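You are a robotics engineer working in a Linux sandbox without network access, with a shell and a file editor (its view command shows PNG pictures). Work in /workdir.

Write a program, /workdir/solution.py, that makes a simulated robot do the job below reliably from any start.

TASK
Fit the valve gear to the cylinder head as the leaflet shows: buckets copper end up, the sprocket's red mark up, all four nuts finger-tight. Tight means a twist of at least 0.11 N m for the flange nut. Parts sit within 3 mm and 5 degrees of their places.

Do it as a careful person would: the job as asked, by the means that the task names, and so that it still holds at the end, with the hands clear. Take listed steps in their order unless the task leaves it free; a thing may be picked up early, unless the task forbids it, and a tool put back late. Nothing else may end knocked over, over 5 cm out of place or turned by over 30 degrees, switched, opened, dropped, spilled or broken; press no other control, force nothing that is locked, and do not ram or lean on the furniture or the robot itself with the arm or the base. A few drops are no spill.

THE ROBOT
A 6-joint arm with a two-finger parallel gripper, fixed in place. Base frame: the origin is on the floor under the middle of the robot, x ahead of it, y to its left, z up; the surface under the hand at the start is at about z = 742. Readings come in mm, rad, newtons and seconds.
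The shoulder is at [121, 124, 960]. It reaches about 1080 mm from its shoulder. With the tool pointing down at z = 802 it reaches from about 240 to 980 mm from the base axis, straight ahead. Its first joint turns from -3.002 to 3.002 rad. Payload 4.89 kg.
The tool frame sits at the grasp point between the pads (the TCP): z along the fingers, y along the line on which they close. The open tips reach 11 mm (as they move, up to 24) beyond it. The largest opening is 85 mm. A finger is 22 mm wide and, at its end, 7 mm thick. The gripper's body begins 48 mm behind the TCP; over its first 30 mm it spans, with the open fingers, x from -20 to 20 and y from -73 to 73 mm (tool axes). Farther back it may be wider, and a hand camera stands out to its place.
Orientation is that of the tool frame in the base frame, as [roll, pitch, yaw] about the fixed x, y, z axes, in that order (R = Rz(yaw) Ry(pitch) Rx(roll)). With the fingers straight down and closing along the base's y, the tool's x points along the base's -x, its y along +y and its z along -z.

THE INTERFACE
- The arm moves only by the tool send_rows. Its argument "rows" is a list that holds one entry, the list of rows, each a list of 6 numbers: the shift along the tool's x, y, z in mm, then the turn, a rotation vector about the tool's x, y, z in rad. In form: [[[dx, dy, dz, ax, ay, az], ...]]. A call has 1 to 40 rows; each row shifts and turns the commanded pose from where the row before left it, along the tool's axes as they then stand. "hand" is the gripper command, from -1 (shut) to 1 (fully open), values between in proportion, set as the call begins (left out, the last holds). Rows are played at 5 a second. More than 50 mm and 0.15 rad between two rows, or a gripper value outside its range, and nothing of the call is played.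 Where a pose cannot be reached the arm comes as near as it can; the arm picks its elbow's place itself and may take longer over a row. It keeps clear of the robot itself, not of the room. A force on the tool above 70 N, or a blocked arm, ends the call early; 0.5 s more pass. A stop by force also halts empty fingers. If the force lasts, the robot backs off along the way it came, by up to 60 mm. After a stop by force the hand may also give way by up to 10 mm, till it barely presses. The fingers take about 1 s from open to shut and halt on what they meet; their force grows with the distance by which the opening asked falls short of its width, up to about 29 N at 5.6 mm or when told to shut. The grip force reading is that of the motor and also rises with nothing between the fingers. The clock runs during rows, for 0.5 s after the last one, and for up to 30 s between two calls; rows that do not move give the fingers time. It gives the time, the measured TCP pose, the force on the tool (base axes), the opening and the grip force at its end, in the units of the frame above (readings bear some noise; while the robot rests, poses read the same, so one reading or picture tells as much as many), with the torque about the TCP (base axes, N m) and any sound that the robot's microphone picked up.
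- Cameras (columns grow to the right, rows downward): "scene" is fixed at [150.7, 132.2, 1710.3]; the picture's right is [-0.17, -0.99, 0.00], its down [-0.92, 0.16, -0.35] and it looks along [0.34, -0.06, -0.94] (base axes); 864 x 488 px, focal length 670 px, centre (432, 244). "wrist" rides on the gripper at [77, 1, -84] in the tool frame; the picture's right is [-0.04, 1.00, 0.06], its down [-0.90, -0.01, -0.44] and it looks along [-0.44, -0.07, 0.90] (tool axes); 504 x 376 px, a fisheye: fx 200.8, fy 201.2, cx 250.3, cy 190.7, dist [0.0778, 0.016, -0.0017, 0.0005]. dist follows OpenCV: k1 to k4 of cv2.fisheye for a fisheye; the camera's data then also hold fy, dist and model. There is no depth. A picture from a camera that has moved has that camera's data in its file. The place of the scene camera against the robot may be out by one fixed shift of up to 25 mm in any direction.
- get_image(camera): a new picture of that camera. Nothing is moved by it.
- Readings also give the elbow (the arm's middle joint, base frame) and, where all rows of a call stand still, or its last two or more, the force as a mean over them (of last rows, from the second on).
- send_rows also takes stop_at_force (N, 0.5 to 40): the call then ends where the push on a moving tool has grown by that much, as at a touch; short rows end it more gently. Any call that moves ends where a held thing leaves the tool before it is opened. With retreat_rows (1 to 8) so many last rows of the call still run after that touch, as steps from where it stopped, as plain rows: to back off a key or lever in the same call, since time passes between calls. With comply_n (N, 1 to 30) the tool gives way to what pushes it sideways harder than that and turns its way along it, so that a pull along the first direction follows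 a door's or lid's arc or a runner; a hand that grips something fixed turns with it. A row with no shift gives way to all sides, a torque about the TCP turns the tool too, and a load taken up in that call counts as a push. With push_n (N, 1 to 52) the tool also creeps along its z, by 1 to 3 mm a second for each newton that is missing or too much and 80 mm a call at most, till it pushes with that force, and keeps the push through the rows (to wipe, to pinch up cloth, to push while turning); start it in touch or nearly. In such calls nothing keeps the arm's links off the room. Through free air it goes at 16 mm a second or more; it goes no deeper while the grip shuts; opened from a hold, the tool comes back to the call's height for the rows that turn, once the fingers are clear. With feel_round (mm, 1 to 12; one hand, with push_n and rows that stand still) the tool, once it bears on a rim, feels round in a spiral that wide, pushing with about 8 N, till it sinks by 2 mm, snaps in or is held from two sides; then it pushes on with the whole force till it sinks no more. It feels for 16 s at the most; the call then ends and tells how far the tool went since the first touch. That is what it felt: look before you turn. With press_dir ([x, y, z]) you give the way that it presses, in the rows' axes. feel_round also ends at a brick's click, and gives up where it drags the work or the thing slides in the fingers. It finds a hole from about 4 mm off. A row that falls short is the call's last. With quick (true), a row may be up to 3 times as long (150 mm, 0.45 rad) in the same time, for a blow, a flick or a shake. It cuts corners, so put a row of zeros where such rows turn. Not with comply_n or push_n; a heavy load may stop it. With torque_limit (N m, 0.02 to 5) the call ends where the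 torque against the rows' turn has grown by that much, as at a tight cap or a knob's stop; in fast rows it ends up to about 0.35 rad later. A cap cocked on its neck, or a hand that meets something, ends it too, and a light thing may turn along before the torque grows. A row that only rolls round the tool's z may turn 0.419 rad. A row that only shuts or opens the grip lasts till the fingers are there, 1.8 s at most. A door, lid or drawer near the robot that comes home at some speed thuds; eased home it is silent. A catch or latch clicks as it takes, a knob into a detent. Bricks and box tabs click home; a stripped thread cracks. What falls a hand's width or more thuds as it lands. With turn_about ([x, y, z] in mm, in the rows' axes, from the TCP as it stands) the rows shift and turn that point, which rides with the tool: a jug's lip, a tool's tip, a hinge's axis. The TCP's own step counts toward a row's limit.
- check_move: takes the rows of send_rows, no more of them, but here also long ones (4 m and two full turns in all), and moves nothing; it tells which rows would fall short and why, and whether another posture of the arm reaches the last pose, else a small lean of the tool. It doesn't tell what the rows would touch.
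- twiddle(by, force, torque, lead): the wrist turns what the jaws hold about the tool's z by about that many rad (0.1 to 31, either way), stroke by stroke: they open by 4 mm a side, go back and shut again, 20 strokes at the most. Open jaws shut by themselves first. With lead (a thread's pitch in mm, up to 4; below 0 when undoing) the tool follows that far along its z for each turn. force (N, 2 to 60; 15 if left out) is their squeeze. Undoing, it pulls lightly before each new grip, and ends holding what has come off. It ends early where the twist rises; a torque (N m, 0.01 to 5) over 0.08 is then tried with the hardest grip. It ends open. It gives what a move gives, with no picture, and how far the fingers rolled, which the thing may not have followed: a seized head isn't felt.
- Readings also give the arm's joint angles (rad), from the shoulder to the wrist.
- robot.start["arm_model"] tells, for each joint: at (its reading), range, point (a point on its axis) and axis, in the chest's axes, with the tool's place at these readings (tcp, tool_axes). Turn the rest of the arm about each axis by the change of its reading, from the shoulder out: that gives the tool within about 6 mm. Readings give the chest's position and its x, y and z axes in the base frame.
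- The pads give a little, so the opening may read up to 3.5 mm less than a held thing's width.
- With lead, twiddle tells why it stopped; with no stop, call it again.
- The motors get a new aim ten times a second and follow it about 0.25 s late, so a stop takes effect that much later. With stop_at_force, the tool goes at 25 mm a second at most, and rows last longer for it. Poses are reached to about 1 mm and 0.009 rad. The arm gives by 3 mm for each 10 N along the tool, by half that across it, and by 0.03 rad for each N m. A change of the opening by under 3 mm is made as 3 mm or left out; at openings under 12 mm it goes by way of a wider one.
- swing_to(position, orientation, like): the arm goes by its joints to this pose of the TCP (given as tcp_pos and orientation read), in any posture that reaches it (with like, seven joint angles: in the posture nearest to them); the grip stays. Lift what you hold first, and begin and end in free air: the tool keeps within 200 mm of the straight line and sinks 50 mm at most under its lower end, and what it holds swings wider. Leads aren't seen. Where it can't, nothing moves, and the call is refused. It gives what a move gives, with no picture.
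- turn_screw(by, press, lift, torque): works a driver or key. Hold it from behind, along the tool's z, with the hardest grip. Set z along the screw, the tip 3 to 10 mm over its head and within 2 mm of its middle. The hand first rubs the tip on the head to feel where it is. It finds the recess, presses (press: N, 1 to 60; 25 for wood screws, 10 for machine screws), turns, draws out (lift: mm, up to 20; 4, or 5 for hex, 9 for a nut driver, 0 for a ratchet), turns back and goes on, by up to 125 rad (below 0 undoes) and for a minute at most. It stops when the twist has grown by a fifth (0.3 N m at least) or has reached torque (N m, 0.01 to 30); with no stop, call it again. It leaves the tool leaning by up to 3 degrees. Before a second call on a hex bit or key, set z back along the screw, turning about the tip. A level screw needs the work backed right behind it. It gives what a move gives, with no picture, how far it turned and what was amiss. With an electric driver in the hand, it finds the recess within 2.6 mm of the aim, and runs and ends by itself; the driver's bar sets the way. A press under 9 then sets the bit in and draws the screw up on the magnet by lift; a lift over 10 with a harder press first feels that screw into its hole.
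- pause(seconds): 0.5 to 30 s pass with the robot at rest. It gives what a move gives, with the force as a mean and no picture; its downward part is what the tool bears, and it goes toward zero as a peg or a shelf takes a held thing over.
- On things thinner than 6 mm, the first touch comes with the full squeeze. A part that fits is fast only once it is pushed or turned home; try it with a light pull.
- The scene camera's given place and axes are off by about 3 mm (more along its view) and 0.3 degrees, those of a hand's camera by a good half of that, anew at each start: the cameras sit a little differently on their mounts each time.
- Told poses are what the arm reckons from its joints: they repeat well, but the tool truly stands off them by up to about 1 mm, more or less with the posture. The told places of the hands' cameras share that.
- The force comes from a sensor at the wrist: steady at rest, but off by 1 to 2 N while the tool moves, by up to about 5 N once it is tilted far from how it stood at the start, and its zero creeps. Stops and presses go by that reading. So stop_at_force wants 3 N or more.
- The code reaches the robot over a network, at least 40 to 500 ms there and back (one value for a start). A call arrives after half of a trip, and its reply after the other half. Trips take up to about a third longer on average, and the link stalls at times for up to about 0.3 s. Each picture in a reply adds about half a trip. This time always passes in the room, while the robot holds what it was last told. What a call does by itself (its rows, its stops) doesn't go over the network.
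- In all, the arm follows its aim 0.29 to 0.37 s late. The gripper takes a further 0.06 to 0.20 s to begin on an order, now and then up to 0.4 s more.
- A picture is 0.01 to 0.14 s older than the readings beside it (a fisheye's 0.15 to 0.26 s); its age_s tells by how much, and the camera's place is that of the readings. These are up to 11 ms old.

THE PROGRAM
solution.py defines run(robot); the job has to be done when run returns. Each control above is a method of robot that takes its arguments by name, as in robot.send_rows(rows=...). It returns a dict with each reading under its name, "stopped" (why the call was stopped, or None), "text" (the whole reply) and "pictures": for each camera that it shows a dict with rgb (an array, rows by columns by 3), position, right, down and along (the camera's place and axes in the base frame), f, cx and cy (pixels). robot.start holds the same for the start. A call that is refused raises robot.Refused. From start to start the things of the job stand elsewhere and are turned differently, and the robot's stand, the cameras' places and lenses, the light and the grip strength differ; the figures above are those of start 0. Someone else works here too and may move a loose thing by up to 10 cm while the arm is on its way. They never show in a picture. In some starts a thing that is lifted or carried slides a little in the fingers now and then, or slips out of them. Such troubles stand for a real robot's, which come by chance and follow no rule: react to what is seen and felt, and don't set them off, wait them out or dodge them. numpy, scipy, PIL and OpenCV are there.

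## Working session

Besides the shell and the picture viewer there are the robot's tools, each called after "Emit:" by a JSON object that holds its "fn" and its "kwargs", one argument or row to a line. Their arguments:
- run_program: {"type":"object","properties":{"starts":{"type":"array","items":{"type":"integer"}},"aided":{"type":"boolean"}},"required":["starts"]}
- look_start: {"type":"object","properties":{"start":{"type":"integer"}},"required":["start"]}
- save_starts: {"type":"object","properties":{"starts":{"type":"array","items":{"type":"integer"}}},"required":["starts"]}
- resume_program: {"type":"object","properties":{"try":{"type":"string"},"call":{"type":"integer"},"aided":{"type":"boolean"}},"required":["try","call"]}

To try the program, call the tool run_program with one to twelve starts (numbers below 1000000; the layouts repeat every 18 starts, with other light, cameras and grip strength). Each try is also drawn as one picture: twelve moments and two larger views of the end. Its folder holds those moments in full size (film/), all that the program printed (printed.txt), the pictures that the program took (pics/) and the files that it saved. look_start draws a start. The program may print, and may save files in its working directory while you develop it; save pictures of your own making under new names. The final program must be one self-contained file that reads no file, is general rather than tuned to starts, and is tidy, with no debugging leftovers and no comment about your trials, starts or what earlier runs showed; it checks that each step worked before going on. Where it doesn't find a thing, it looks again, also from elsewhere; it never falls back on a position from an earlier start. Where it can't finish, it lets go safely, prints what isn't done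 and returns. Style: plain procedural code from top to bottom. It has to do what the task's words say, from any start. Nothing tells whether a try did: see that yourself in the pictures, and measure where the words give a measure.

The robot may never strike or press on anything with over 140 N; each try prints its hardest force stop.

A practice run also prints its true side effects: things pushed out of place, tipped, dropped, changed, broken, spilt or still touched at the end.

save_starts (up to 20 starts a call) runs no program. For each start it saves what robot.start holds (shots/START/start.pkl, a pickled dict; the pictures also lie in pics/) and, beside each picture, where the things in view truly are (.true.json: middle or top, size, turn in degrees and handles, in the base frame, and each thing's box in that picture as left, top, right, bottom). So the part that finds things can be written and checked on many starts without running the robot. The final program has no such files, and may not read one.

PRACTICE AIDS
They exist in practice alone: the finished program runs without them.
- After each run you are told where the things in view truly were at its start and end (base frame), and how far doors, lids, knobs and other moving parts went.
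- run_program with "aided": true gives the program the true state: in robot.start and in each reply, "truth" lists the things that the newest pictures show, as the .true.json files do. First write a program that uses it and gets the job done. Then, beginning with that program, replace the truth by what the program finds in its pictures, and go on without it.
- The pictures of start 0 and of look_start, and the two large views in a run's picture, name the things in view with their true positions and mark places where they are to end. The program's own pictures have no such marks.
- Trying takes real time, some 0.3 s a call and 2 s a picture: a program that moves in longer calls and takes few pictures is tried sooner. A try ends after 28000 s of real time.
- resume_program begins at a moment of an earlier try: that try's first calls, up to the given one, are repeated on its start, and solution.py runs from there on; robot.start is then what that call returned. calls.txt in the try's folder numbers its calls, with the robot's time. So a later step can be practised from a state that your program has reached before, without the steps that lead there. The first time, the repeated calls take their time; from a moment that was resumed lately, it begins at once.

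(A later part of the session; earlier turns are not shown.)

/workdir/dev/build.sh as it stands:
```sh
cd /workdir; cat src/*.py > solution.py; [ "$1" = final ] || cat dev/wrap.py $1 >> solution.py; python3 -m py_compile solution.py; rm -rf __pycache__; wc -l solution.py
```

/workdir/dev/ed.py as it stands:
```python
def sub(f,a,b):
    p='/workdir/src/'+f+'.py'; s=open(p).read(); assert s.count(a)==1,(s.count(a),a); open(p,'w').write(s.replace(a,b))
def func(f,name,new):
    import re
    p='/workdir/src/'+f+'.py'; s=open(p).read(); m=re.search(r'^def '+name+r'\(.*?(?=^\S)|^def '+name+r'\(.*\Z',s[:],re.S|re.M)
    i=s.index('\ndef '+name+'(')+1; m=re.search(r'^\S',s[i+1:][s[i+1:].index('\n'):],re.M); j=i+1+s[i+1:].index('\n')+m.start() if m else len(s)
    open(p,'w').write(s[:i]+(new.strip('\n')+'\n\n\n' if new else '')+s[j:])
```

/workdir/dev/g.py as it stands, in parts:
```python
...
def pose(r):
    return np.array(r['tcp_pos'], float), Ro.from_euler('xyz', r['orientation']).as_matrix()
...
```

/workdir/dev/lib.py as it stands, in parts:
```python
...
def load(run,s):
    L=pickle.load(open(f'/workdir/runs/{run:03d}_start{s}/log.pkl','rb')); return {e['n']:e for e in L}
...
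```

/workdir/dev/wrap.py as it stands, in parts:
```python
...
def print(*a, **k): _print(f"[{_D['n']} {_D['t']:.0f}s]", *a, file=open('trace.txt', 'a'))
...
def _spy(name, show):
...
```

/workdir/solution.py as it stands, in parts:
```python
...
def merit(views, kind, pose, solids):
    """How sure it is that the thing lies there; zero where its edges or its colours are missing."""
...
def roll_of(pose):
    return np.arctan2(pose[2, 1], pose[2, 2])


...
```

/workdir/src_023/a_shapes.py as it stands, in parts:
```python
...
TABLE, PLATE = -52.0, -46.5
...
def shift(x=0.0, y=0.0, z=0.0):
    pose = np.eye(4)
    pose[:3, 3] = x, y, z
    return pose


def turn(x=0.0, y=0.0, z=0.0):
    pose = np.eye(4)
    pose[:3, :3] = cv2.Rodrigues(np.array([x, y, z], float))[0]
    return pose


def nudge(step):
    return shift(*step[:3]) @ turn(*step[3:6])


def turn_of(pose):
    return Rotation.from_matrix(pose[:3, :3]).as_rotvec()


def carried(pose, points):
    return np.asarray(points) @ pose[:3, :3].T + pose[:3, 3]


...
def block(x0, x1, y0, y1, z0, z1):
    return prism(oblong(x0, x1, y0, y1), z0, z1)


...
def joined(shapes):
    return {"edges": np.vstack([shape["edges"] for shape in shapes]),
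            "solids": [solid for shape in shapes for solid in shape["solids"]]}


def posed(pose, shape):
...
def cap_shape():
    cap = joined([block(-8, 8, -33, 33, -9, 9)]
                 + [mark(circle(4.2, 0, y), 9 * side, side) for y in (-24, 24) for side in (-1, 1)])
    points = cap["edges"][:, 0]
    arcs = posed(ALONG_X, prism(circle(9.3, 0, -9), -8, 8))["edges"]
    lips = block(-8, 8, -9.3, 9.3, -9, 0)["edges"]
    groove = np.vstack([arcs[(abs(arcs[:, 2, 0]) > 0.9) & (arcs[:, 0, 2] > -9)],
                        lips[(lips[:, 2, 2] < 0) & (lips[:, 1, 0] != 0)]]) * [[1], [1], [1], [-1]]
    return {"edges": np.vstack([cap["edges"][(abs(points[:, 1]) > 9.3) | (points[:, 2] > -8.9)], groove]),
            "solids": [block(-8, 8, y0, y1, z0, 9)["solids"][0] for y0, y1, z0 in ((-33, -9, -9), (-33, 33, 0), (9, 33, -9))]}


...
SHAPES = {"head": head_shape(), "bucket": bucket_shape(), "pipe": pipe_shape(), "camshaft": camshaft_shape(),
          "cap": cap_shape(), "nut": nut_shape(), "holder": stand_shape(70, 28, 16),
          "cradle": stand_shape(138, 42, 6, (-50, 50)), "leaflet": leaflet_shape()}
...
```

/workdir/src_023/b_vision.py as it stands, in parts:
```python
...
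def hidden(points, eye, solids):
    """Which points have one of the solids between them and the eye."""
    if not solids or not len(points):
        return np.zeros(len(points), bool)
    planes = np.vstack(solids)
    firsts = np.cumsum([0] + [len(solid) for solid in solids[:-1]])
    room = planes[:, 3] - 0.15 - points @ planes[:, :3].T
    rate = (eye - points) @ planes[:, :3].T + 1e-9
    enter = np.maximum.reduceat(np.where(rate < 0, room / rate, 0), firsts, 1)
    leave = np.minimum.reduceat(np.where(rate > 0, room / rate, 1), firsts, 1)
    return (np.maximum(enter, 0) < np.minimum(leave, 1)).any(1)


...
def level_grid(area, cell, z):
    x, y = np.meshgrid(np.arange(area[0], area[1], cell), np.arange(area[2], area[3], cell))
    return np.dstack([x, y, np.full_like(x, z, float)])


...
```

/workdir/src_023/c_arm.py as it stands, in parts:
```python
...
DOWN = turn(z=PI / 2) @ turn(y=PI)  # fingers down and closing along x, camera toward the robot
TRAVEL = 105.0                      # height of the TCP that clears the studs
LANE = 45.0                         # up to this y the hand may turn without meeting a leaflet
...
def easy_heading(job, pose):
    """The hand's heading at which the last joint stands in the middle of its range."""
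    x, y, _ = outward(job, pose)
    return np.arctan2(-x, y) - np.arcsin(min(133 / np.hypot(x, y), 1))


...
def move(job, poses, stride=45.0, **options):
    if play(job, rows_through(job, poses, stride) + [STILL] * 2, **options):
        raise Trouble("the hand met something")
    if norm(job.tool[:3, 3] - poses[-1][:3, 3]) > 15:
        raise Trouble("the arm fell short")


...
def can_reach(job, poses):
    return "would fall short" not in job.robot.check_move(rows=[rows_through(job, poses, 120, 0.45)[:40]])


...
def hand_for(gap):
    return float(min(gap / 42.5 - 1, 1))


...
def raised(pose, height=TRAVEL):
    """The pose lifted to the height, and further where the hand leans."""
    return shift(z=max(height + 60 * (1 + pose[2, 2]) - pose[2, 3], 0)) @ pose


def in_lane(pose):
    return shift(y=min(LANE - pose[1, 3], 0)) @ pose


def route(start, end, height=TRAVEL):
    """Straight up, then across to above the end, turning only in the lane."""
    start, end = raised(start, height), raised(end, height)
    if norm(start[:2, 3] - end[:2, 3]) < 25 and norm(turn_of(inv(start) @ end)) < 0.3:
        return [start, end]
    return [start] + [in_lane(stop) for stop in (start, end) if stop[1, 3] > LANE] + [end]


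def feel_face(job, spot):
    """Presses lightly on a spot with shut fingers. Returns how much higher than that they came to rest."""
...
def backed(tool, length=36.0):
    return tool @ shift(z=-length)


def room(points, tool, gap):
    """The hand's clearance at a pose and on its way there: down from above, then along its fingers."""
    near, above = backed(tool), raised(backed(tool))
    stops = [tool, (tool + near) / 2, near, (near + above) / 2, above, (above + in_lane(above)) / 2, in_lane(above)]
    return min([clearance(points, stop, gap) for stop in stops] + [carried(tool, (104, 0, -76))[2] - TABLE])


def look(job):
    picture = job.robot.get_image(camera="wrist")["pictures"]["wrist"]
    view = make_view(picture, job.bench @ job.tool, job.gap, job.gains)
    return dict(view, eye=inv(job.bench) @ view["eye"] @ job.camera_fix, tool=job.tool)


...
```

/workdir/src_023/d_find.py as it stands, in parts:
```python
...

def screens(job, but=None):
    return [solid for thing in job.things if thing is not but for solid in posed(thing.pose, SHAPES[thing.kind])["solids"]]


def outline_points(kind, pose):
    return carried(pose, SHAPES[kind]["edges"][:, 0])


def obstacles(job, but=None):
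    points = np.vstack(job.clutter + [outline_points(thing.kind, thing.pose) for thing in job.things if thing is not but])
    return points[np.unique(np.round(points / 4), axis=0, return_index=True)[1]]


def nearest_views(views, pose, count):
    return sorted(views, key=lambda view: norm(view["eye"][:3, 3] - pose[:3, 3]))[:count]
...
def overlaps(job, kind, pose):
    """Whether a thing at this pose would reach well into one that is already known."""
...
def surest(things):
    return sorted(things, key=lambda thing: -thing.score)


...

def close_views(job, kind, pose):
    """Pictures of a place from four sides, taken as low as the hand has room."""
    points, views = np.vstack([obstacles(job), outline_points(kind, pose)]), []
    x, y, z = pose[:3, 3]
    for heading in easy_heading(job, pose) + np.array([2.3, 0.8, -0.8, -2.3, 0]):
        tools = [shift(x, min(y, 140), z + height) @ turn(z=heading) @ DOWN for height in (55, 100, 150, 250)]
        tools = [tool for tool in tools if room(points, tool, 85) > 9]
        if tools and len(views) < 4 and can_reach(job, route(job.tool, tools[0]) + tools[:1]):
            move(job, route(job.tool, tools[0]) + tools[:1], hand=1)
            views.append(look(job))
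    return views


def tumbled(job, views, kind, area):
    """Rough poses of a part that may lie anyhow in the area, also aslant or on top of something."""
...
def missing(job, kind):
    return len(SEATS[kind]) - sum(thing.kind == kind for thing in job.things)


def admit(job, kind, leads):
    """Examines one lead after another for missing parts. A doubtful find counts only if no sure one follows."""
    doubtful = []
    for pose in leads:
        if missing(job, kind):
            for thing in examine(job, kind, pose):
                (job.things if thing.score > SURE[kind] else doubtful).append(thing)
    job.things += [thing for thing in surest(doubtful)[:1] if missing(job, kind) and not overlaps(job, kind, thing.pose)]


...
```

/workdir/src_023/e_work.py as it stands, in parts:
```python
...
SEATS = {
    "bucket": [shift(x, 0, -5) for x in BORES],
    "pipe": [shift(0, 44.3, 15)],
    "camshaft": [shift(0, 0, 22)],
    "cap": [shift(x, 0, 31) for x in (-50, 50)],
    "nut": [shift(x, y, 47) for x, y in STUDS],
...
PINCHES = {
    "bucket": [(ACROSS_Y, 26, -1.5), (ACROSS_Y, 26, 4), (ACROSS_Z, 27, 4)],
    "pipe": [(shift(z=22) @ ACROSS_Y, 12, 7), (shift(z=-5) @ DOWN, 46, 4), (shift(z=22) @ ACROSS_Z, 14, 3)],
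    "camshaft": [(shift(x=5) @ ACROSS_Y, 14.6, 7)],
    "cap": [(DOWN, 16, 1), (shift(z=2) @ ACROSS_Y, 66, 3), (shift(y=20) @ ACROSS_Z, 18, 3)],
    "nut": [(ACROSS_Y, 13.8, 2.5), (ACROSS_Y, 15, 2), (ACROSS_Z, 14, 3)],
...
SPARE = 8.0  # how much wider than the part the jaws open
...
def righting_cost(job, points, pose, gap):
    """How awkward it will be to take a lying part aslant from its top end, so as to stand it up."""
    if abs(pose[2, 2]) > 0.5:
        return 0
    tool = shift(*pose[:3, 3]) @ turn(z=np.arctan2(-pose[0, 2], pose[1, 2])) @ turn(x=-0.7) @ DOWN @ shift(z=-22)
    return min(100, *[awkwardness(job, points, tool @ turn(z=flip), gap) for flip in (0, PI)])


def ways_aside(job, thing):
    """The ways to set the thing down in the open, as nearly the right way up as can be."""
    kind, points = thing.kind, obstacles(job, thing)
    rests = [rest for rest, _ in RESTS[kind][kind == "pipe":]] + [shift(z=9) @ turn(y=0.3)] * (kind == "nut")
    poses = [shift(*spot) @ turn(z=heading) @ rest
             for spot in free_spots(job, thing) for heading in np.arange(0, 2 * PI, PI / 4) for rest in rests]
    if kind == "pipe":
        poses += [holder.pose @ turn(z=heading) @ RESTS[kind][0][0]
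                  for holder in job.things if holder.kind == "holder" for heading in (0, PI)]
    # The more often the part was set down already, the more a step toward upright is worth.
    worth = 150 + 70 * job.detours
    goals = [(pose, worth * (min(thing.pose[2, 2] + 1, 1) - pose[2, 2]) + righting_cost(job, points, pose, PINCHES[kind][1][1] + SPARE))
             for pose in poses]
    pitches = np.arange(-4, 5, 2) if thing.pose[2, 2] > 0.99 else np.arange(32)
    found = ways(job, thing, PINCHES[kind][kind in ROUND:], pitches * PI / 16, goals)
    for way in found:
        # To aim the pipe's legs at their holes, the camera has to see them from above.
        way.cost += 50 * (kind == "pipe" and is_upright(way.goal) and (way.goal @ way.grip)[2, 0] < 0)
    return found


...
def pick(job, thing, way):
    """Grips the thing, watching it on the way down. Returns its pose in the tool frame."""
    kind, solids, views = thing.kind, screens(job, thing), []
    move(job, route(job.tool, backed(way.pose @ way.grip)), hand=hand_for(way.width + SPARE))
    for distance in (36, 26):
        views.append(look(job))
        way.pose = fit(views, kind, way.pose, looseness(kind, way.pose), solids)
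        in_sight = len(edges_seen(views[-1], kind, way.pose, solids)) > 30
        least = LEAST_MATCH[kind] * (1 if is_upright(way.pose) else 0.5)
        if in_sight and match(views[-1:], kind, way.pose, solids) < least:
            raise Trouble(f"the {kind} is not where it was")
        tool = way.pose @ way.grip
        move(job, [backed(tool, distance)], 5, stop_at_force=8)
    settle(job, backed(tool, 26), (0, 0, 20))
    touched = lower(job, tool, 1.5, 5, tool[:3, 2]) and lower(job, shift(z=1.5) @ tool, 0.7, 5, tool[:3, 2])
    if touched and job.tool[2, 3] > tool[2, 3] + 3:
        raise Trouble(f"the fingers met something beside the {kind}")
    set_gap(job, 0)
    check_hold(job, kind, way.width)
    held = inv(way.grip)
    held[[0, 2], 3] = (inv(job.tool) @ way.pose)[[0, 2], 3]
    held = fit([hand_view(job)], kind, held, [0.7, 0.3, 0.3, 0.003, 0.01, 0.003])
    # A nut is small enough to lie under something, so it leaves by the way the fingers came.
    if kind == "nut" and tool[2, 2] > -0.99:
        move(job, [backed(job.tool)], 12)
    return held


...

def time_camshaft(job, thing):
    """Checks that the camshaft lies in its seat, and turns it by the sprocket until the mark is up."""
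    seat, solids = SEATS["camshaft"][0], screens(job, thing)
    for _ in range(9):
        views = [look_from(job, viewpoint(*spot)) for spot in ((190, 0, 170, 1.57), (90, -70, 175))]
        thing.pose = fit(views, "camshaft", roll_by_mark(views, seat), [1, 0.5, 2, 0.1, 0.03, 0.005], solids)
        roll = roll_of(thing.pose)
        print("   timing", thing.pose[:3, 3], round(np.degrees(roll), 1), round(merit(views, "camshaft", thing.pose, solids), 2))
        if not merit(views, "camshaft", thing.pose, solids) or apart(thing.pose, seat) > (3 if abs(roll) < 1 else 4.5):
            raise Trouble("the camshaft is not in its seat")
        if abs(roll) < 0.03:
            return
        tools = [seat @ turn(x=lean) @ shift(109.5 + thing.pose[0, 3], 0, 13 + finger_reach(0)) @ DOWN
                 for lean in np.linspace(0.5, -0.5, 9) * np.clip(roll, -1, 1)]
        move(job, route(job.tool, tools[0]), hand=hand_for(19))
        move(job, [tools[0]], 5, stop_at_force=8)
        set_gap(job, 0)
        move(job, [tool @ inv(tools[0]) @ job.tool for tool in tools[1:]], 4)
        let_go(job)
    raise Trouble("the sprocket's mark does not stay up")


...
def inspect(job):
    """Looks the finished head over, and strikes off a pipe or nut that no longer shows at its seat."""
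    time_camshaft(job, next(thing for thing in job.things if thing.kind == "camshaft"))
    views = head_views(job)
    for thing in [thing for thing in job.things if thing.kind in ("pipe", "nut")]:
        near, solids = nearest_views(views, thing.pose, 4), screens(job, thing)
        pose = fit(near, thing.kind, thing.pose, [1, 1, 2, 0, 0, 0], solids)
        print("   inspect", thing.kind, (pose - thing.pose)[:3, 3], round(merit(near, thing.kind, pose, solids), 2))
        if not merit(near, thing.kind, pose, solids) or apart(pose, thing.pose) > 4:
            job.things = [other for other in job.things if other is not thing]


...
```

View /workdir/v/a.png

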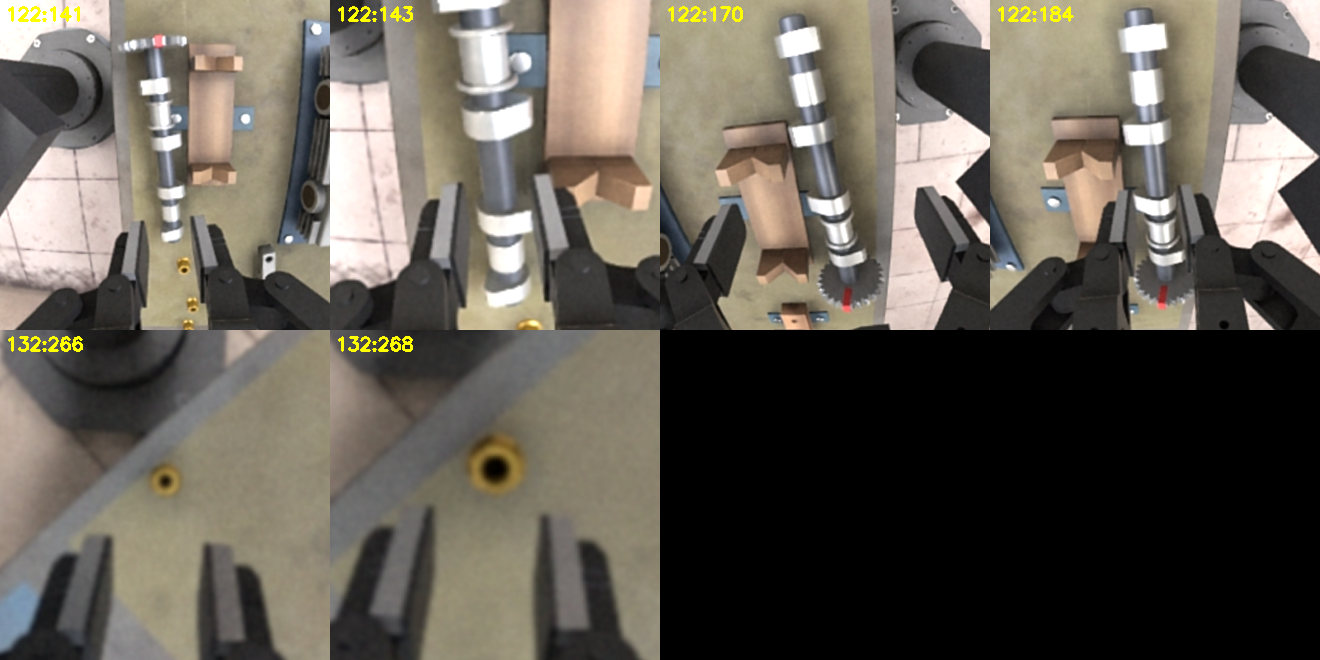

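```bash
cd /workdir && cat dev/lib.py | head -40; cat > dev/t18.py <<'E'
exec(open('/workdir/dev/lib.py').read())
import glob,re
ok=[];bad=[]
for d in sorted(glob.glob('runs/02[0-3]_start*')+glob.glob('runs/01[7-9]_start*')):
    try: L=pickle.load(open(d+'/log.pkl','rb'))
    except Exception: continue
    tool=None
    for e in L:
        r=e['reply']
        if e['call']=='check_move':
            p=tool; P=[]
            for row in e['kw']['rows'][0]:
                p=p@nudge(row); P.append(p)
            m=re.search(r'row ([\d, ]+)\(row (\d+): ([^;]*); short by ([\d.]+)',r['text'])
            if m:
                k=int(m[2]); bad.append((d,e['n'],m[1],len(P),m[3],m[4],P[k-1])); ok+=P[:k-1]
            else: ok+=P
        elif 'tcp_pos' in r:
            tool=shift(*r['tcp_pos']); tool[:3,:3]=Rotation.from_euler('xyz',r['orientation']).as_matrix()
print(len(ok),len(bad))
for b in bad[:60]:
    p=b[-1]; print(b[0][5:],b[1],b[2],'of',b[3],b[4][-20:],b[5],p[:3,3].round(),'r',np.hypot(*p[:2,3]).round(),'rs',np.hypot(*(p[:2,3]-[121,124])).round(),'z',p[:3,2].round(2),'x',p[:2,0].round(1))
E
python3 dev/t18.py; python3 - <<'E'
import pickle,glob
f=sorted(glob.glob('/workdir/shots/*/start.pkl'))[0]
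s=pickle.load(open(f,'rb')); print(f,s['arm_model']['point'],s['chest position'])
E
```

```text
import glob, pickle, json, time, os, sys
os.environ['OMP_NUM_THREADS']='1';os.environ['OPENBLAS_NUM_THREADS']='1'
for _f in sorted(glob.glob('/workdir/src/*.py')): exec(compile(open(_f).read(), _f, 'exec'))
from g import sheet
np.set_printoptions(precision=2, suppress=True, linewidth=170)
def tool_of(r):
    T=shift(*r['tcp_pos']);T[:3,:3]=Rotation.from_euler('xyz',r['orientation']).as_matrix();return T
def vw(r,B=SAME,fix=SAME):
    p=r.get('pose',r); v=make_view(r['pictures']['wrist'],tool_of(p),p['finger_gap'])
    v['eye']=inv(B)@v['eye']@fix; v['tool']=inv(B)@v['tool']; return v
def yaw_of(T): return np.degrees(np.arctan2(T[1,0],T[0,0]))
def true_head(tr):
    pipe=[t for t in tr if t['name']=='oil pipe'][0]
    return shift(*pipe['centre'])@turn(z=np.radians(pipe['yaw']))@shift(205.4,146,19)
def overlay(v,kind,pose,size=400,screens=(),dots=True,pad=8,mask=False):
    px=project(v,carried(pose,SHAPES[kind]['edges'][:,0])); c=(px.min(0)+px.max(0))/2; h=(px.max(0)-px.min(0)).max()/2+pad
    s=size/2/h; M=np.array([[s,0,size/2-s*c[0]],[0,s,size/2-s*c[1]]])
    rgb=v['rgb'].copy()
    if mask: rgb[v['clear']==0]+=[0,0,70]
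    im=cv2.warpAffine(np.clip(rgb[:,:,::-1]*1.1,0,255).astype(np.uint8),M,(size,size),flags=cv2.INTER_CUBIC)
    if dots:
        for q in project(v,carried(pose,edges_seen(v,kind,pose,screens)[:,0])): cv2.circle(im,tuple(np.round(M@[*q,1]).astype(int)),1,(0,255,0),-1)
    return im
from scipy.spatial import cKDTree
def dimfit(kind,fn,G,inst,reaches=(3,2,2,1.5,1.5,1.5),prior=1.):
    """inst: list of dict(arr=f(v)->pairs, spread, screens); returns dims, values"""
    keys=list(G); g=np.array([G[k] for k in keys],float)+np.random.default_rng(1).uniform(.002,.02,len(keys))
    vals=[np.zeros(len(i['spread'])) for i in inst]
    for reach in reaches:
        SHAPES[kind]=fn(**dict(zip(keys,g))); P0=SHAPES[kind]['edges'][:,0]; tree=cKDTree(P0)
        D=[(fn(**dict(zip(keys,g+1e-5*e)))['edges'][:,0]-P0)/1e-5 for e in np.eye(len(g))]
        A=np.eye(len(g))*prior;b=np.zeros(len(g));back=[];allr=[]
        for i,v in zip(inst,vals):
            pairs=i['arr'](v); tr=[trace(w,p,edges_seen(w,kind,p,i.get('screens',())),reach) for w,p in pairs]
            f=lambda pairs,tr:np.concatenate([misfit(*p,t) for p,t in zip(pairs,tr)])
            r=f(pairs,tr); sp=np.array(i['spread'],float)+1e-9
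            J=np.array([(f(i['arr'](v+1e-3*e),tr)-r)/1e-3 for e in np.diag(sp)])
            ix=[tree.query(t[0])[1] if len(t[0]) else np.zeros(0,int) for t in tr]
            K=np.array([(f(pairs,[(t[0]+1e-2*d[j],t[1],t[2]) for t,j in zip(tr,ix)])-r)/1e-2 for d in D])
            w=1/(1+(r/(reach/2.5))**2); allr.append(r)
28971 75
017_start101 214 12, 13, 14  of 14  is at the shoulder) 5.0 [ 218. -894.  921.] r 921.0 rs 1023.0 z [-0. -0. -1.] x [-0.7 -0.7]
017_start101 215 10, 11  of 11  is at the shoulder) 86.0 [ 276. -958.  905.] r 997.0 rs 1093.0 z [-0. -0. -1.] x [-0.8  0.6]
017_start101 216 6, 7, 8  of 8  is at the shoulder) 5.0 [ 218. -894.  921.] r 921.0 rs 1023.0 z [-0. -0. -1.] x [0.7 0.8]
017_start101 217 6, 7, 8  of 8  is at the shoulder) 5.0 [ 218. -894.  921.] r 921.0 rs 1023.0 z [-0. -0. -1.] x [ 0.8 -0.6]
017_start101 218 8, 9  of 9  is at the shoulder) 86.0 [ 276. -958.  905.] r 997.0 rs 1093.0 z [-0. -0. -1.] x [-0.1  1. ]
017_start101 313 6, 7, 8  of 8  is at the shoulder) 69.0 [ 242. -907. 1031.] r 939.0 rs 1038.0 z [-0. -0. -1.] x [-0.7 -0.8]
017_start101 314 6, 7, 8  of 8  is at the shoulder) 69.0 [ 242. -907. 1031.] r 939.0 rs 1038.0 z [-0. -0. -1.] x [-0.8  0.6]
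017_start101 315 9, 10, 11  of 11  is at the shoulder) 69.0 [ 242. -907. 1031.] r 939.0 rs 1038.0 z [-0. -0. -1.] x [0.6 0.8]
017_start101 316 12, 13, 14  of 14  is at the shoulder) 69.0 [ 242. -907. 1031.] r 939.0 rs 1038.0 z [-0. -0. -1.] x [ 0.8 -0.6]
017_start101 317 7, 8, 9  of 9  is at the shoulder) 69.0 [ 242. -907. 1031.] r 939.0 rs 1038.0 z [-0. -0. -1.] x [-0.1  1. ]
017_start101 330 12, 13, 14  of 14  is at the shoulder) 7.0 [ 222. -894.  918.] r 922.0 rs 1023.0 z [-0. -0. -1.] x [-0.7 -0.7]
017_start101 331 10, 11  of 11  is at the shoulder) 91.0 [ 282. -961.  905.] r 1001.0 rs 1097.0 z [-0. -0. -1.] x [-0.8  0.6]
017_start101 332 6, 7, 8  of 8  is at the shoulder) 44.0 [ 222. -894. 1018.] r 921.0 rs 1023.0 z [-0. -0. -1.] x [0.7 0.8]
017_start101 333 6, 7, 8  of 8  is at the shoulder) 44.0 [ 222. -894. 1018.] r 921.0 rs 1023.0 z [-0. -0. -1.] x [ 0.8 -0.6]
017_start101 334 7, 8, 9  of 9  is at the shoulder) 7.0 [ 222. -894.  918.] r 922.0 rs 1023.0 z [-0. -0. -1.] x [-0.1  1. ]
017_start101 447 6, 7, 8  of 8  is at the shoulder) 69.0 [ 239. -906. 1035.] r 937.0 rs 1036.0 z [-0. -0. -1.] x [-0.7 -0.8]
017_start101 448 6, 7, 8  of 8  is at the shoulder) 69.0 [ 239. -906. 1035.] r 937.0 rs 1036.0 z [-0. -0. -1.] x [-0.8  0.6]
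017_start101 449 9, 10, 11  of 11  is at the shoulder) 69.0 [ 239. -906. 1035.] r 937.0 rs 1036.0 z [-0. -0. -1.] x [0.6 0.8]
017_start101 450 12, 13, 14  of 14  is at the shoulder) 69.0 [ 239. -906. 1035.] r 937.0 rs 1036.0 z [-0. -0. -1.] x [ 0.8 -0.6]
017_start101 451 7, 8, 9  of 9  is at the shoulder) 69.0 [ 239. -906. 1035.] r 937.0 rs 1036.0 z [-0. -0. -1.] x [-0.1  1. ]
017_start101 526 12, 13, 14  of 14  is at the shoulder) 71.0 [ 242. -907. 1030.] r 939.0 rs 1038.0 z [-0. -0. -1.] x [-0.7 -0.8]
017_start101 527 9, 10, 11  of 11  is at the shoulder) 70.0 [ 242. -907. 1030.] r 939.0 rs 1038.0 z [-0. -0. -1.] x [-0.8  0.6]
017_start101 528 6, 7, 8  of 8  is at the shoulder) 71.0 [ 242. -907. 1030.] r 939.0 rs 1038.0 z [-0. -0. -1.] x [0.6 0.8]
017_start101 529 6, 7, 8  of 8  is at the shoulder) 70.0 [ 242. -907. 1030.] r 939.0 rs 1038.0 z [-0. -0. -1.] x [ 0.8 -0.6]
017_start101 530 7, 8, 9  of 9  is at the shoulder) 71.0 [ 242. -907. 1030.] r 939.0 rs 1038.0 z [-0. -0. -1.] x [-0.1  1. ]
017_start104 240 4, 5, 6, 7, 8, 9, 10, 11, 12, 13, 14, 15, 16, 17, 18, 19  of 19 eet the robot's body 3.0 [ 109. -463.  911.] r 475.0 rs 587.0 z [ 0.56  0.01 -0.83] x [ 0.8 -0.3]
017_start104 241 9, 10, 11, 12, 13, 14, 15, 16, 17, 18  of 25 eet the robot's body 2.0 [ 109. -463.  908.] r 475.0 rs 587.0 z [ 0.54  0.01 -0.84] x [-0.4  0.9]
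017_start104 242 4, 5, 6, 7, 8, 9, 10, 11, 12, 13, 14, 15, 16, 17, 18  of 18 eet the robot's body 3.0 [ 109. -463.  909.] r 475.0 rs 587.0 z [ 0.56  0.01 -0.83] x [ 0.8 -0.2]
018_start101 334 8, 9, 10, 11, 12, 13  of 18  is at the shoulder) 4.0 [ 676. -347.  928.] r 760.0 rs 728.0 z [-0.51  0.56 -0.65] x [-0.3  0.6]
019_start42 734 5, 6, 7  of 15 eet the robot's body 23.0 [356. 211. 823.] r 414.0 rs 251.0 z [ 0.2   0.5  -0.84] x [-0.3 -0.8]
019_start42 735 4, 5, 6, 7, 8, 9  of 15 eet the robot's body 41.0 [355. 208. 903.] r 411.0 rs 248.0 z [ 0.25  0.65 -0.72] x [-0.3 -0.7]
019_start42 736 9, 10, 11, 12, 13, 14, 15, 16, 17, 18, 19, 20, 21, 22, 23, 24  of 24 eet the robot's body 35.0 [355. 208. 903.] r 411.0 rs 248.0 z [ 0.25  0.65 -0.72] x [0.3 0.7]
019_start42 1157 6, 7, 8  of 13 eet the robot's body 7.0 [259. 146. 821.] r 298.0 rs 140.0 z [ 0.  0. -1.] x [-1.  -0.1]
019_start42 1158 6, 7, 8  of 13 eet the robot's body 7.0 [259. 146. 821.] r 298.0 rs 140.0 z [ 0.  0. -1.] x [-1.  -0.1]
020_start42 637 5, 6, 7  of 13 eet the robot's body 7.0 [259. 146. 822.] r 297.0 rs 140.0 z [ 0.  0. -1.] x [-1.  -0.1]
020_start42 638 5, 6, 7  of 13 eet the robot's body 7.0 [259. 146. 822.] r 297.0 rs 140.0 z [ 0.  0. -1.] x [-1.  -0.1]
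020_start49 779 8, 9, 10, 11, 12, 13, 14, 15  of 21 eet the robot's body 1.0 [ 139. -440.  894.] r 462.0 rs 565.0 z [ 0.24 -0.24 -0.94] x [-0.  1.]
020_start49 780 6, 7, 8, 9, 10, 11, 12, 13, 14, 15  of 21 eet the robot's body 1.0 [ 138. -440.  896.] r 462.0 rs 565.0 z [ 0.24 -0.25 -0.94] x [0.6 0.8]
020_start49 781 3, 4, 5, 6, 7, 8, 9, 10  of 16 eet the robot's body 9.0 [ 134. -435.  901.] r 455.0 rs 559.0 z [ 0.42 -0.42 -0.8 ] x [ 0.6 -0.6]
020_start49 782 2, 3, 4, 5, 6, 7, 8, 9, 10  of 16 eet the robot's body 4.0 [ 137. -439.  899.] r 460.0 rs 563.0 z [ 0.29 -0.29 -0.91] x [ 0.6 -0.7]
020_start49 783 5, 6, 7, 8, 9, 10, 11, 12, 13, 14, 15, 16, 17  of 22 eet the robot's body 2.0 [ 137. -440.  898.] r 461.0 rs 564.0 z [ 0.26 -0.26 -0.93] x [0.8 0.6]
021_start114 271 6, 7  of 13 eet the robot's body 66.0 [259. 146. 763.] r 297.0 rs 139.0 z [-0. -0. -1.] x [-1.  -0.1]
021_start114 272 6, 7  of 13 eet the robot's body 66.0 [259. 146. 763.] r 297.0 rs 139.0 z [-0. -0. -1.] x [-1.  -0.1]
023_start132 262 7, 8  of 13 eet the robot's body 44.0 [259. 146. 778.] r 297.0 rs 140.0 z [ 0. -0. -1.] x [-1.  -0.1]
023_start132 263 7, 8  of 13 eet the robot's body 44.0 [259. 146. 778.] r 297.0 rs 140.0 z [ 0. -0. -1.] x [-1.  -0.1]
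023_start132 295 5, 6, 7  of 7 eet the robot's body 39.0 [187. 286. 915.] r 342.0 rs 175.0 z [ 0. -0. -1.] x [ 0.7 -0.7]
023_start132 296 4, 5, 6  of 6 eet the robot's body 20.0 [177. 303. 917.] r 351.0 rs 187.0 z [ 0. -0. -1.] x [-0.4 -0.9]
023_start132 297 4, 5, 6  of 6 eet the robot's body 19.0 [177. 303. 917.] r 351.0 rs 187.0 z [ 0. -0. -1.] x [-1.   0.1]
023_start132 298 6, 7, 8, 9  of 9 eet the robot's body 6.0 [171. 315. 918.] r 358.0 rs 197.0 z [ 0. -0. -1.] x [-0.5  0.9]
023_start132 299 4, 5, 6  of 6 eet the robot's body 20.0 [177. 303. 917.] r 351.0 rs 187.0 z [ 0. -0. -1.] x [-0.9 -0.5]
023_start132 300 5, 6, 7  of 7 eet the robot's body 39.0 [185. 287. 914.] r 341.0 rs 175.0 z [ 0. -0. -1.] x [ 0.7 -0.7]
023_start132 301 4, 5, 6  of 6 eet the robot's body 20.0 [175. 303. 917.] r 350.0 rs 187.0 z [ 0. -0. -1.] x [-0.4 -0.9]
023_start132 302 4, 5, 6  of 6 eet the robot's body 20.0 [175. 303. 917.] r 350.0 rs 187.0 z [ 0. -0. -1.] x [-1.   0.1]
023_start132 303 6, 7, 8, 9  of 9 eet the robot's body 6.0 [168. 315. 918.] r 358.0 rs 197.0 z [ 0. -0. -1.] x [-0.5  0.9]
023_start132 304 4, 5, 6  of 6 eet the robot's body 20.0 [175. 303. 917.] r 350.0 rs 187.0 z [ 0. -0. -1.] x [-0.9 -0.5]
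023_start132 397 5, 6, 7  of 7 eet the robot's body 36.0 [187. 286. 915.] r 342.0 rs 175.0 z [ 0. -0. -1.] x [ 0.7 -0.7]
023_start132 398 4, 5, 6  of 6 eet the robot's body 17.0 [178. 303. 917.] r 351.0 rs 188.0 z [ 0. -0. -1.] x [-0.4 -0.9]
023_start132 399 4, 5, 6  of 6 eet the robot's body 16.0 [178. 303. 917.] r 351.0 rs 188.0 z [ 0. -0. -1.] x [-1.   0.1]
023_start132 400 7, 8, 9  of 9 eet the robot's body 58.0 [199. 267. 912.] r 333.0 rs 163.0 z [ 0. -0. -1.] x [-0.1  1. ]
023_start132 401 4, 5, 6  of 6 eet the robot's body 17.0 [178. 303. 917.] r 351.0 rs 188.0 z [ 0. -0. -1.] x [-0.9 -0.5]
/workdir/shots/0/start.pkl [[60.0, 0.0, 0.0], [121.0, 123.8, 0.0], [121.0, 123.8, 0.0], [24.8, 25.1, 422.9], [367.7, -143.9, 336.1], [423.8, -30.0, 336.1], [513.6, -74.3, 236.2]] [-0.0, 0.0, 959.8]
```

```bash
cd /workdir && cat dev/ed.py && cat > dev/q.py <<'E'
from ed import *
func('c_arm.py','in_lane','''def in_lane(pose, nearest=-np.inf):
    return shift(y=np.clip(pose[1, 3], nearest, LANE) - pose[1, 3]) @ pose
''')
func('c_arm.py','route','''def route(start, end, height=TRAVEL):
    """Straight up, then across to above the end, turning only in the lane."""
    start, end = raised(start, height), raised(end, height)
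    if norm(start[:2, 3] - end[:2, 3]) < 25 and norm(turn_of(inv(start) @ end)) < 0.3:
        return [start, end]
    # A long way along the bench also keeps off its near edge, where the arm would meet the robot's body.
    nearest = -80 if abs(start[0, 3] - end[0, 3]) > 220 else -np.inf
    return [start] + [in_lane(stop, nearest) for stop in (start, end) if not nearest < stop[1, 3] < LANE] + [end]
''')
func('d_find.py','close_views','''def close_views(job, kind, pose):
    """Pictures of a place from four sides, taken as low and as near as the hand can get."""
    points, views = np.vstack([obstacles(job), outline_points(kind, pose)]), []
    x, y, z = pose[:3, 3]
    spots = [shift(x, min(y, 140), z + height) for height in (55, 100, 150, 250)]
    spots.append(shift(0.85 * x, np.clip(y, -80, LANE), z + 130))
    for heading in easy_heading(job, pose) + np.array([2.3, 0.8, -0.8, -2.3, 0]):
        for tool in [spot @ turn(z=heading) @ DOWN for spot in spots]:
            if len(views) < 4 and room(points, tool, 85) > 9 and can_reach(job, route(job.tool, tool) + [tool]):
                move(job, route(job.tool, tool) + [tool], hand=1)
                views.append(look(job))
                break
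    return views
''')
sub('e_work.py','''    move(job, route(job.tool, backed(way.pose @ way.grip)), hand=hand_for(way.width + SPARE))
''','''    # The jaws open less wide where something stands close by.
    lack = np.clip(1.5 - room(obstacles(job, thing), way.pose @ way.grip, way.width + SPARE), 0, 1.8)
    move(job, route(job.tool, backed(way.pose @ way.grip)), hand=hand_for(way.width + SPARE - 2 * lack))
''')
E
cd dev && python3 q.py && cd .. && diff -r src src_023 | head -70; awk 'length>120{print FILENAME": "FNR": "length}' src/*.py; python3 -m pyflakes --version; python3 -m pycodestyle --version
```

```text
def sub(f,a,b):
    p='/workdir/src/'+f+'.py'; s=open(p).read(); assert s.count(a)==1,(s.count(a),a); open(p,'w').write(s.replace(a,b))
def func(f,name,new):
    import re
    p='/workdir/src/'+f+'.py'; s=open(p).read(); m=re.search(r'^def '+name+r'\(.*?(?=^\S)|^def '+name+r'\(.*\Z',s[:],re.S|re.M)
    i=s.index('\ndef '+name+'(')+1; m=re.search(r'^\S',s[i+1:][s[i+1:].index('\n'):],re.M); j=i+1+s[i+1:].index('\n')+m.start() if m else len(s)
    open(p,'w').write(s[:i]+(new.strip('\n')+'\n\n\n' if new else '')+s[j:])Traceback (most recent call last):
  File "/workdir/dev/q.py", line 2, in <module>
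    func('c_arm.py','in_lane','''def in_lane(pose, nearest=-np.inf):
    ~~~~^^^^^^^^^^^^^^^^^^^^^^^^^^^^^^^^^^^^^^^^^^^^^^^^^^^^^^^^^^^^
        return shift(y=np.clip(pose[1, 3], nearest, LANE) - pose[1, 3]) @ pose
        ^^^^^^^^^^^^^^^^^^^^^^^^^^^^^^^^^^^^^^^^^^^^^^^^^^^^^^^^^^^^^^^^^^^^^^
    ''')
    ^^^^
  File "/workdir/dev/ed.py", line 5, in func
    p='/workdir/src/'+f+'.py'; s=open(p).read(); m=re.search(r'^def '+name+r'\(.*?(?=^\S)|^def '+name+r'\(.*\Z',s[:],re.S|re.M)
                                 ~~~~^^^
FileNotFoundError: [Errno 2] No such file or directory: '/workdir/src/c_arm.py.py'
awk: fatal: cannot open file `src/*.py' for reading: No such file or directory
python3.13: No module named pyflakes
python3.13: No module named pycodestyle
```

```bash
cd /workdir && sed -i "s/\.py',/',/" dev/q.py && cat >> dev/q.py <<'E'
sub('e_work','''    print("   press", kind, round(rise, 1))
''','')
sub('e_work','''        print("   timing", thing.pose[:3, 3], round(np.degrees(roll), 1), round(merit(views, "camshaft", thing.pose, solids), 2))
''','')
sub('e_work','''        print("   inspect", thing.kind, (pose - thing.pose)[:3, 3], round(merit(near, thing.kind, pose, solids), 2))
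''','')
E
(cd dev && python3 q.py); cat >> dev/wrap.py <<'E'
_spy('feel_face', lambda r, j, s: f"press {r:.1f}")
_spy('time_camshaft', lambda r, j, t: f"timing [] {np.degrees(roll_of(t.pose)):.1f}")
E
awk 'length>120{print FILENAME":"FNR": "$0}' src/*.py; sh dev/build.sh final; python3 - <<'E'
import ast,re
s=open('/workdir/solution.py').read(); t=ast.parse(s)
names=[n.name for n in t.body if isinstance(n,(ast.FunctionDef,ast.ClassDef))]+[x.id for n in t.body if isinstance(n,ast.Assign) for tg in n.targets for x in ast.walk(tg) if isinstance(x,ast.Name)]
used={n.id for n in ast.walk(t) if isinstance(n,ast.Name) and isinstance(n.ctx,ast.Load)}
print('unused',[n for n in names if n not in used])
for f in ast.walk(t):
    if isinstance(f,ast.FunctionDef):
        st={n.id for n in ast.walk(f) if isinstance(n,ast.Name) and isinstance(n.ctx,ast.Store)}|{a.arg for a in f.args.args}
        ld={n.id for n in ast.walk(f) if isinstance(n,ast.Name) and isinstance(n.ctx,ast.Load)}
        if st-ld-{'_'}: print(f.name,'unused',st-ld-{'_'})
        if st&set(names): print(f.name,'shadows',st&set(names))
E
```

```text
src/a_shapes.py:175:             "solids": [block(-8, 8, y0, y1, z0, 9)["solids"][0] for y0, y1, z0 in ((-33, -9, -9), (-33, 33, 0), (9, 33, -9))]}
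src/b_vision.py:229:         offsets = np.round(carried(turn(z=heading), points)[:, :2] / cell).astype(int) @ [1, columns] + layer * busy.size
src/d_find.py:30:     return [solid for thing in job.things if thing is not but for solid in posed(thing.pose, SHAPES[thing.kind])["solids"]]
src/d_find.py:38:     points = np.vstack(job.clutter + [outline_points(thing.kind, thing.pose) for thing in job.things if thing is not but])
src/d_find.py:165:     return poses + [shift(z=PLATE - TABLE) @ pose for pose in poses if (abs(pose[:3, 3] - [0, 0, -40]) < [125, 62, 9]).all()]
src/d_find.py:182:             things.append(SimpleNamespace(kind=kind, pose=pose, score=merit(near, kind, pose, solids), loose=kind in SEATS))
src/d_find.py:254:     job.clutter.append(level_grid(area, 4, TABLE + 32)[cv2.morphologyEx(gaudy, cv2.MORPH_GRADIENT, np.ones((2, 2))) > 0])
src/d_find.py:268:     job.things += [thing for thing in surest(doubtful)[:1] if missing(job, kind) and not overlaps(job, kind, thing.pose)]
src/e_work.py:134:     goals = [(pose, worth * (min(thing.pose[2, 2] + 1, 1) - pose[2, 2]) + righting_cost(job, points, pose, PINCHES[kind][1][1] + SPARE))
src/e_work.py:263:     return [shift(z=14) @ job.tool] + [shift(z=-sinks[max(i - 1, 0):i + 2].min()) @ stop for i, stop in enumerate(stops)]
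1458 solution.py
unused ['run']
hidden shadows {'room'}
edges_seen shadows {'screens'}
match shadows {'screens'}
adjust shadows {'screens'}
fit shadows {'screens'}
```

```bash
cd /workdir && cat > dev/q.py <<'E'
from ed import *
import re
sub('a_shapes','''    return {"edges": np.vstack([cap["edges"][(abs(points[:, 1]) > 9.3) | (points[:, 2] > -8.9)], groove]),
            "solids": [block(-8, 8, y0, y1, z0, 9)["solids"][0] for y0, y1, z0 in ((-33, -9, -9), (-33, 33, 0), (9, 33, -9))]}
''','''    outside = cap["edges"][(abs(points[:, 1]) > 9.3) | (points[:, 2] > -8.9)]
    bridge = joined([block(-8, 8, -33, -9, -9, 9), block(-8, 8, -33, 33, 0, 9), block(-8, 8, 9, 33, -9, 9)])
    return dict(bridge, edges=np.vstack([outside, groove]))
''')
sub('b_vision','''        offsets = np.round(carried(turn(z=heading), points)[:, :2] / cell).astype(int) @ [1, columns] + layer * busy.size
''','''        steps = np.round(carried(turn(z=heading), points)[:, :2] / cell).astype(int)
        offsets = steps @ [1, columns] + layer * busy.size
''')
sub('b_vision','''    room = planes[:, 3] - 0.15''','''    depth = planes[:, 3] - 0.15''')
sub('b_vision','rate < 0, room / rate','rate < 0, depth / rate')
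sub('b_vision','rate > 0, room / rate','rate > 0, depth / rate')
p='/workdir/src/b_vision.py'; s=open(p).read(); open(p,'w').write(s.replace('screens','solids'))
func('d_find','screens','''def screens(job, but=None):
    """The solids of the known things, which may hide others."""
    return joined([posed(thing.pose, SHAPES[thing.kind]) for thing in job.things if thing is not but])["solids"]
''')
func('d_find','obstacles','''def obstacles(job, but=None):
    """Points, about 4 mm apart, on all that the hand has to keep clear of."""
    outlines = [outline_points(thing.kind, thing.pose) for thing in job.things if thing is not but]
    points = np.vstack(job.clutter + outlines)
    return points[np.unique(np.round(points / 4), axis=0, return_index=True)[1]]
''')
sub('d_find','''    return poses + [shift(z=PLATE - TABLE) @ pose for pose in poses if (abs(pose[:3, 3] - [0, 0, -40]) < [125, 62, 9]).all()]
''','''    over_plate = [pose for pose in poses if (abs(pose[:3, 3] - [0, 0, -40]) < [125, 62, 9]).all()]
    return poses + [shift(z=PLATE - TABLE) @ pose for pose in over_plate]
''')
sub('d_find','''            things.append(SimpleNamespace(kind=kind, pose=pose, score=merit(near, kind, pose, solids), loose=kind in SEATS))
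''','''            score = merit(near, kind, pose, solids)
            things.append(SimpleNamespace(kind=kind, pose=pose, score=score, loose=kind in SEATS))
''')
sub('d_find','''    job.clutter.append(level_grid(area, 4, TABLE + 32)[cv2.morphologyEx(gaudy, cv2.MORPH_GRADIENT, np.ones((2, 2))) > 0])
''','''    borders = cv2.morphologyEx(gaudy, cv2.MORPH_GRADIENT, np.ones((2, 2))) > 0
    job.clutter.append(level_grid(area, 4, TABLE + 32)[borders])
''')
sub('d_find','''    job.things += [thing for thing in surest(doubtful)[:1] if missing(job, kind) and not overlaps(job, kind, thing.pose)]
''','''    if missing(job, kind):
        job.things += [thing for thing in surest(doubtful)[:1] if not overlaps(job, kind, thing.pose)]
''')
sub('e_work','''    worth = 150 + 70 * job.detours
    goals = [(pose, worth * (min(thing.pose[2, 2] + 1, 1) - pose[2, 2]) + righting_cost(job, points, pose, PINCHES[kind][1][1] + SPARE))
''','''    worth, gap = 150 + 70 * job.detours, PINCHES[kind][1][1] + SPARE
    goals = [(pose, worth * (min(thing.pose[2, 2] + 1, 1) - pose[2, 2]) + righting_cost(job, points, pose, gap))
''')
sub('e_work','def time_camshaft(job, thing):','def time_camshaft(job, thing, within=0.03):')
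sub('e_work','if abs(roll) < 0.03:','if abs(roll) < within:')
sub('e_work','''    time_camshaft(job, next(thing for thing in job.things if thing.kind == "camshaft"))''','''    time_camshaft(job, next(thing for thing in job.things if thing.kind == "camshaft"), within=0.05)''')
E
(cd dev && python3 q.py); awk 'length>120{print FILENAME":"FNR": "$0}' src/*.py; sh dev/build.sh
```

```text
src/e_work.py:263:     return [shift(z=14) @ job.tool] + [shift(z=-sinks[max(i - 1, 0):i + 2].min()) @ stop for i, stop in enumerate(stops)]
1518 solution.py
```

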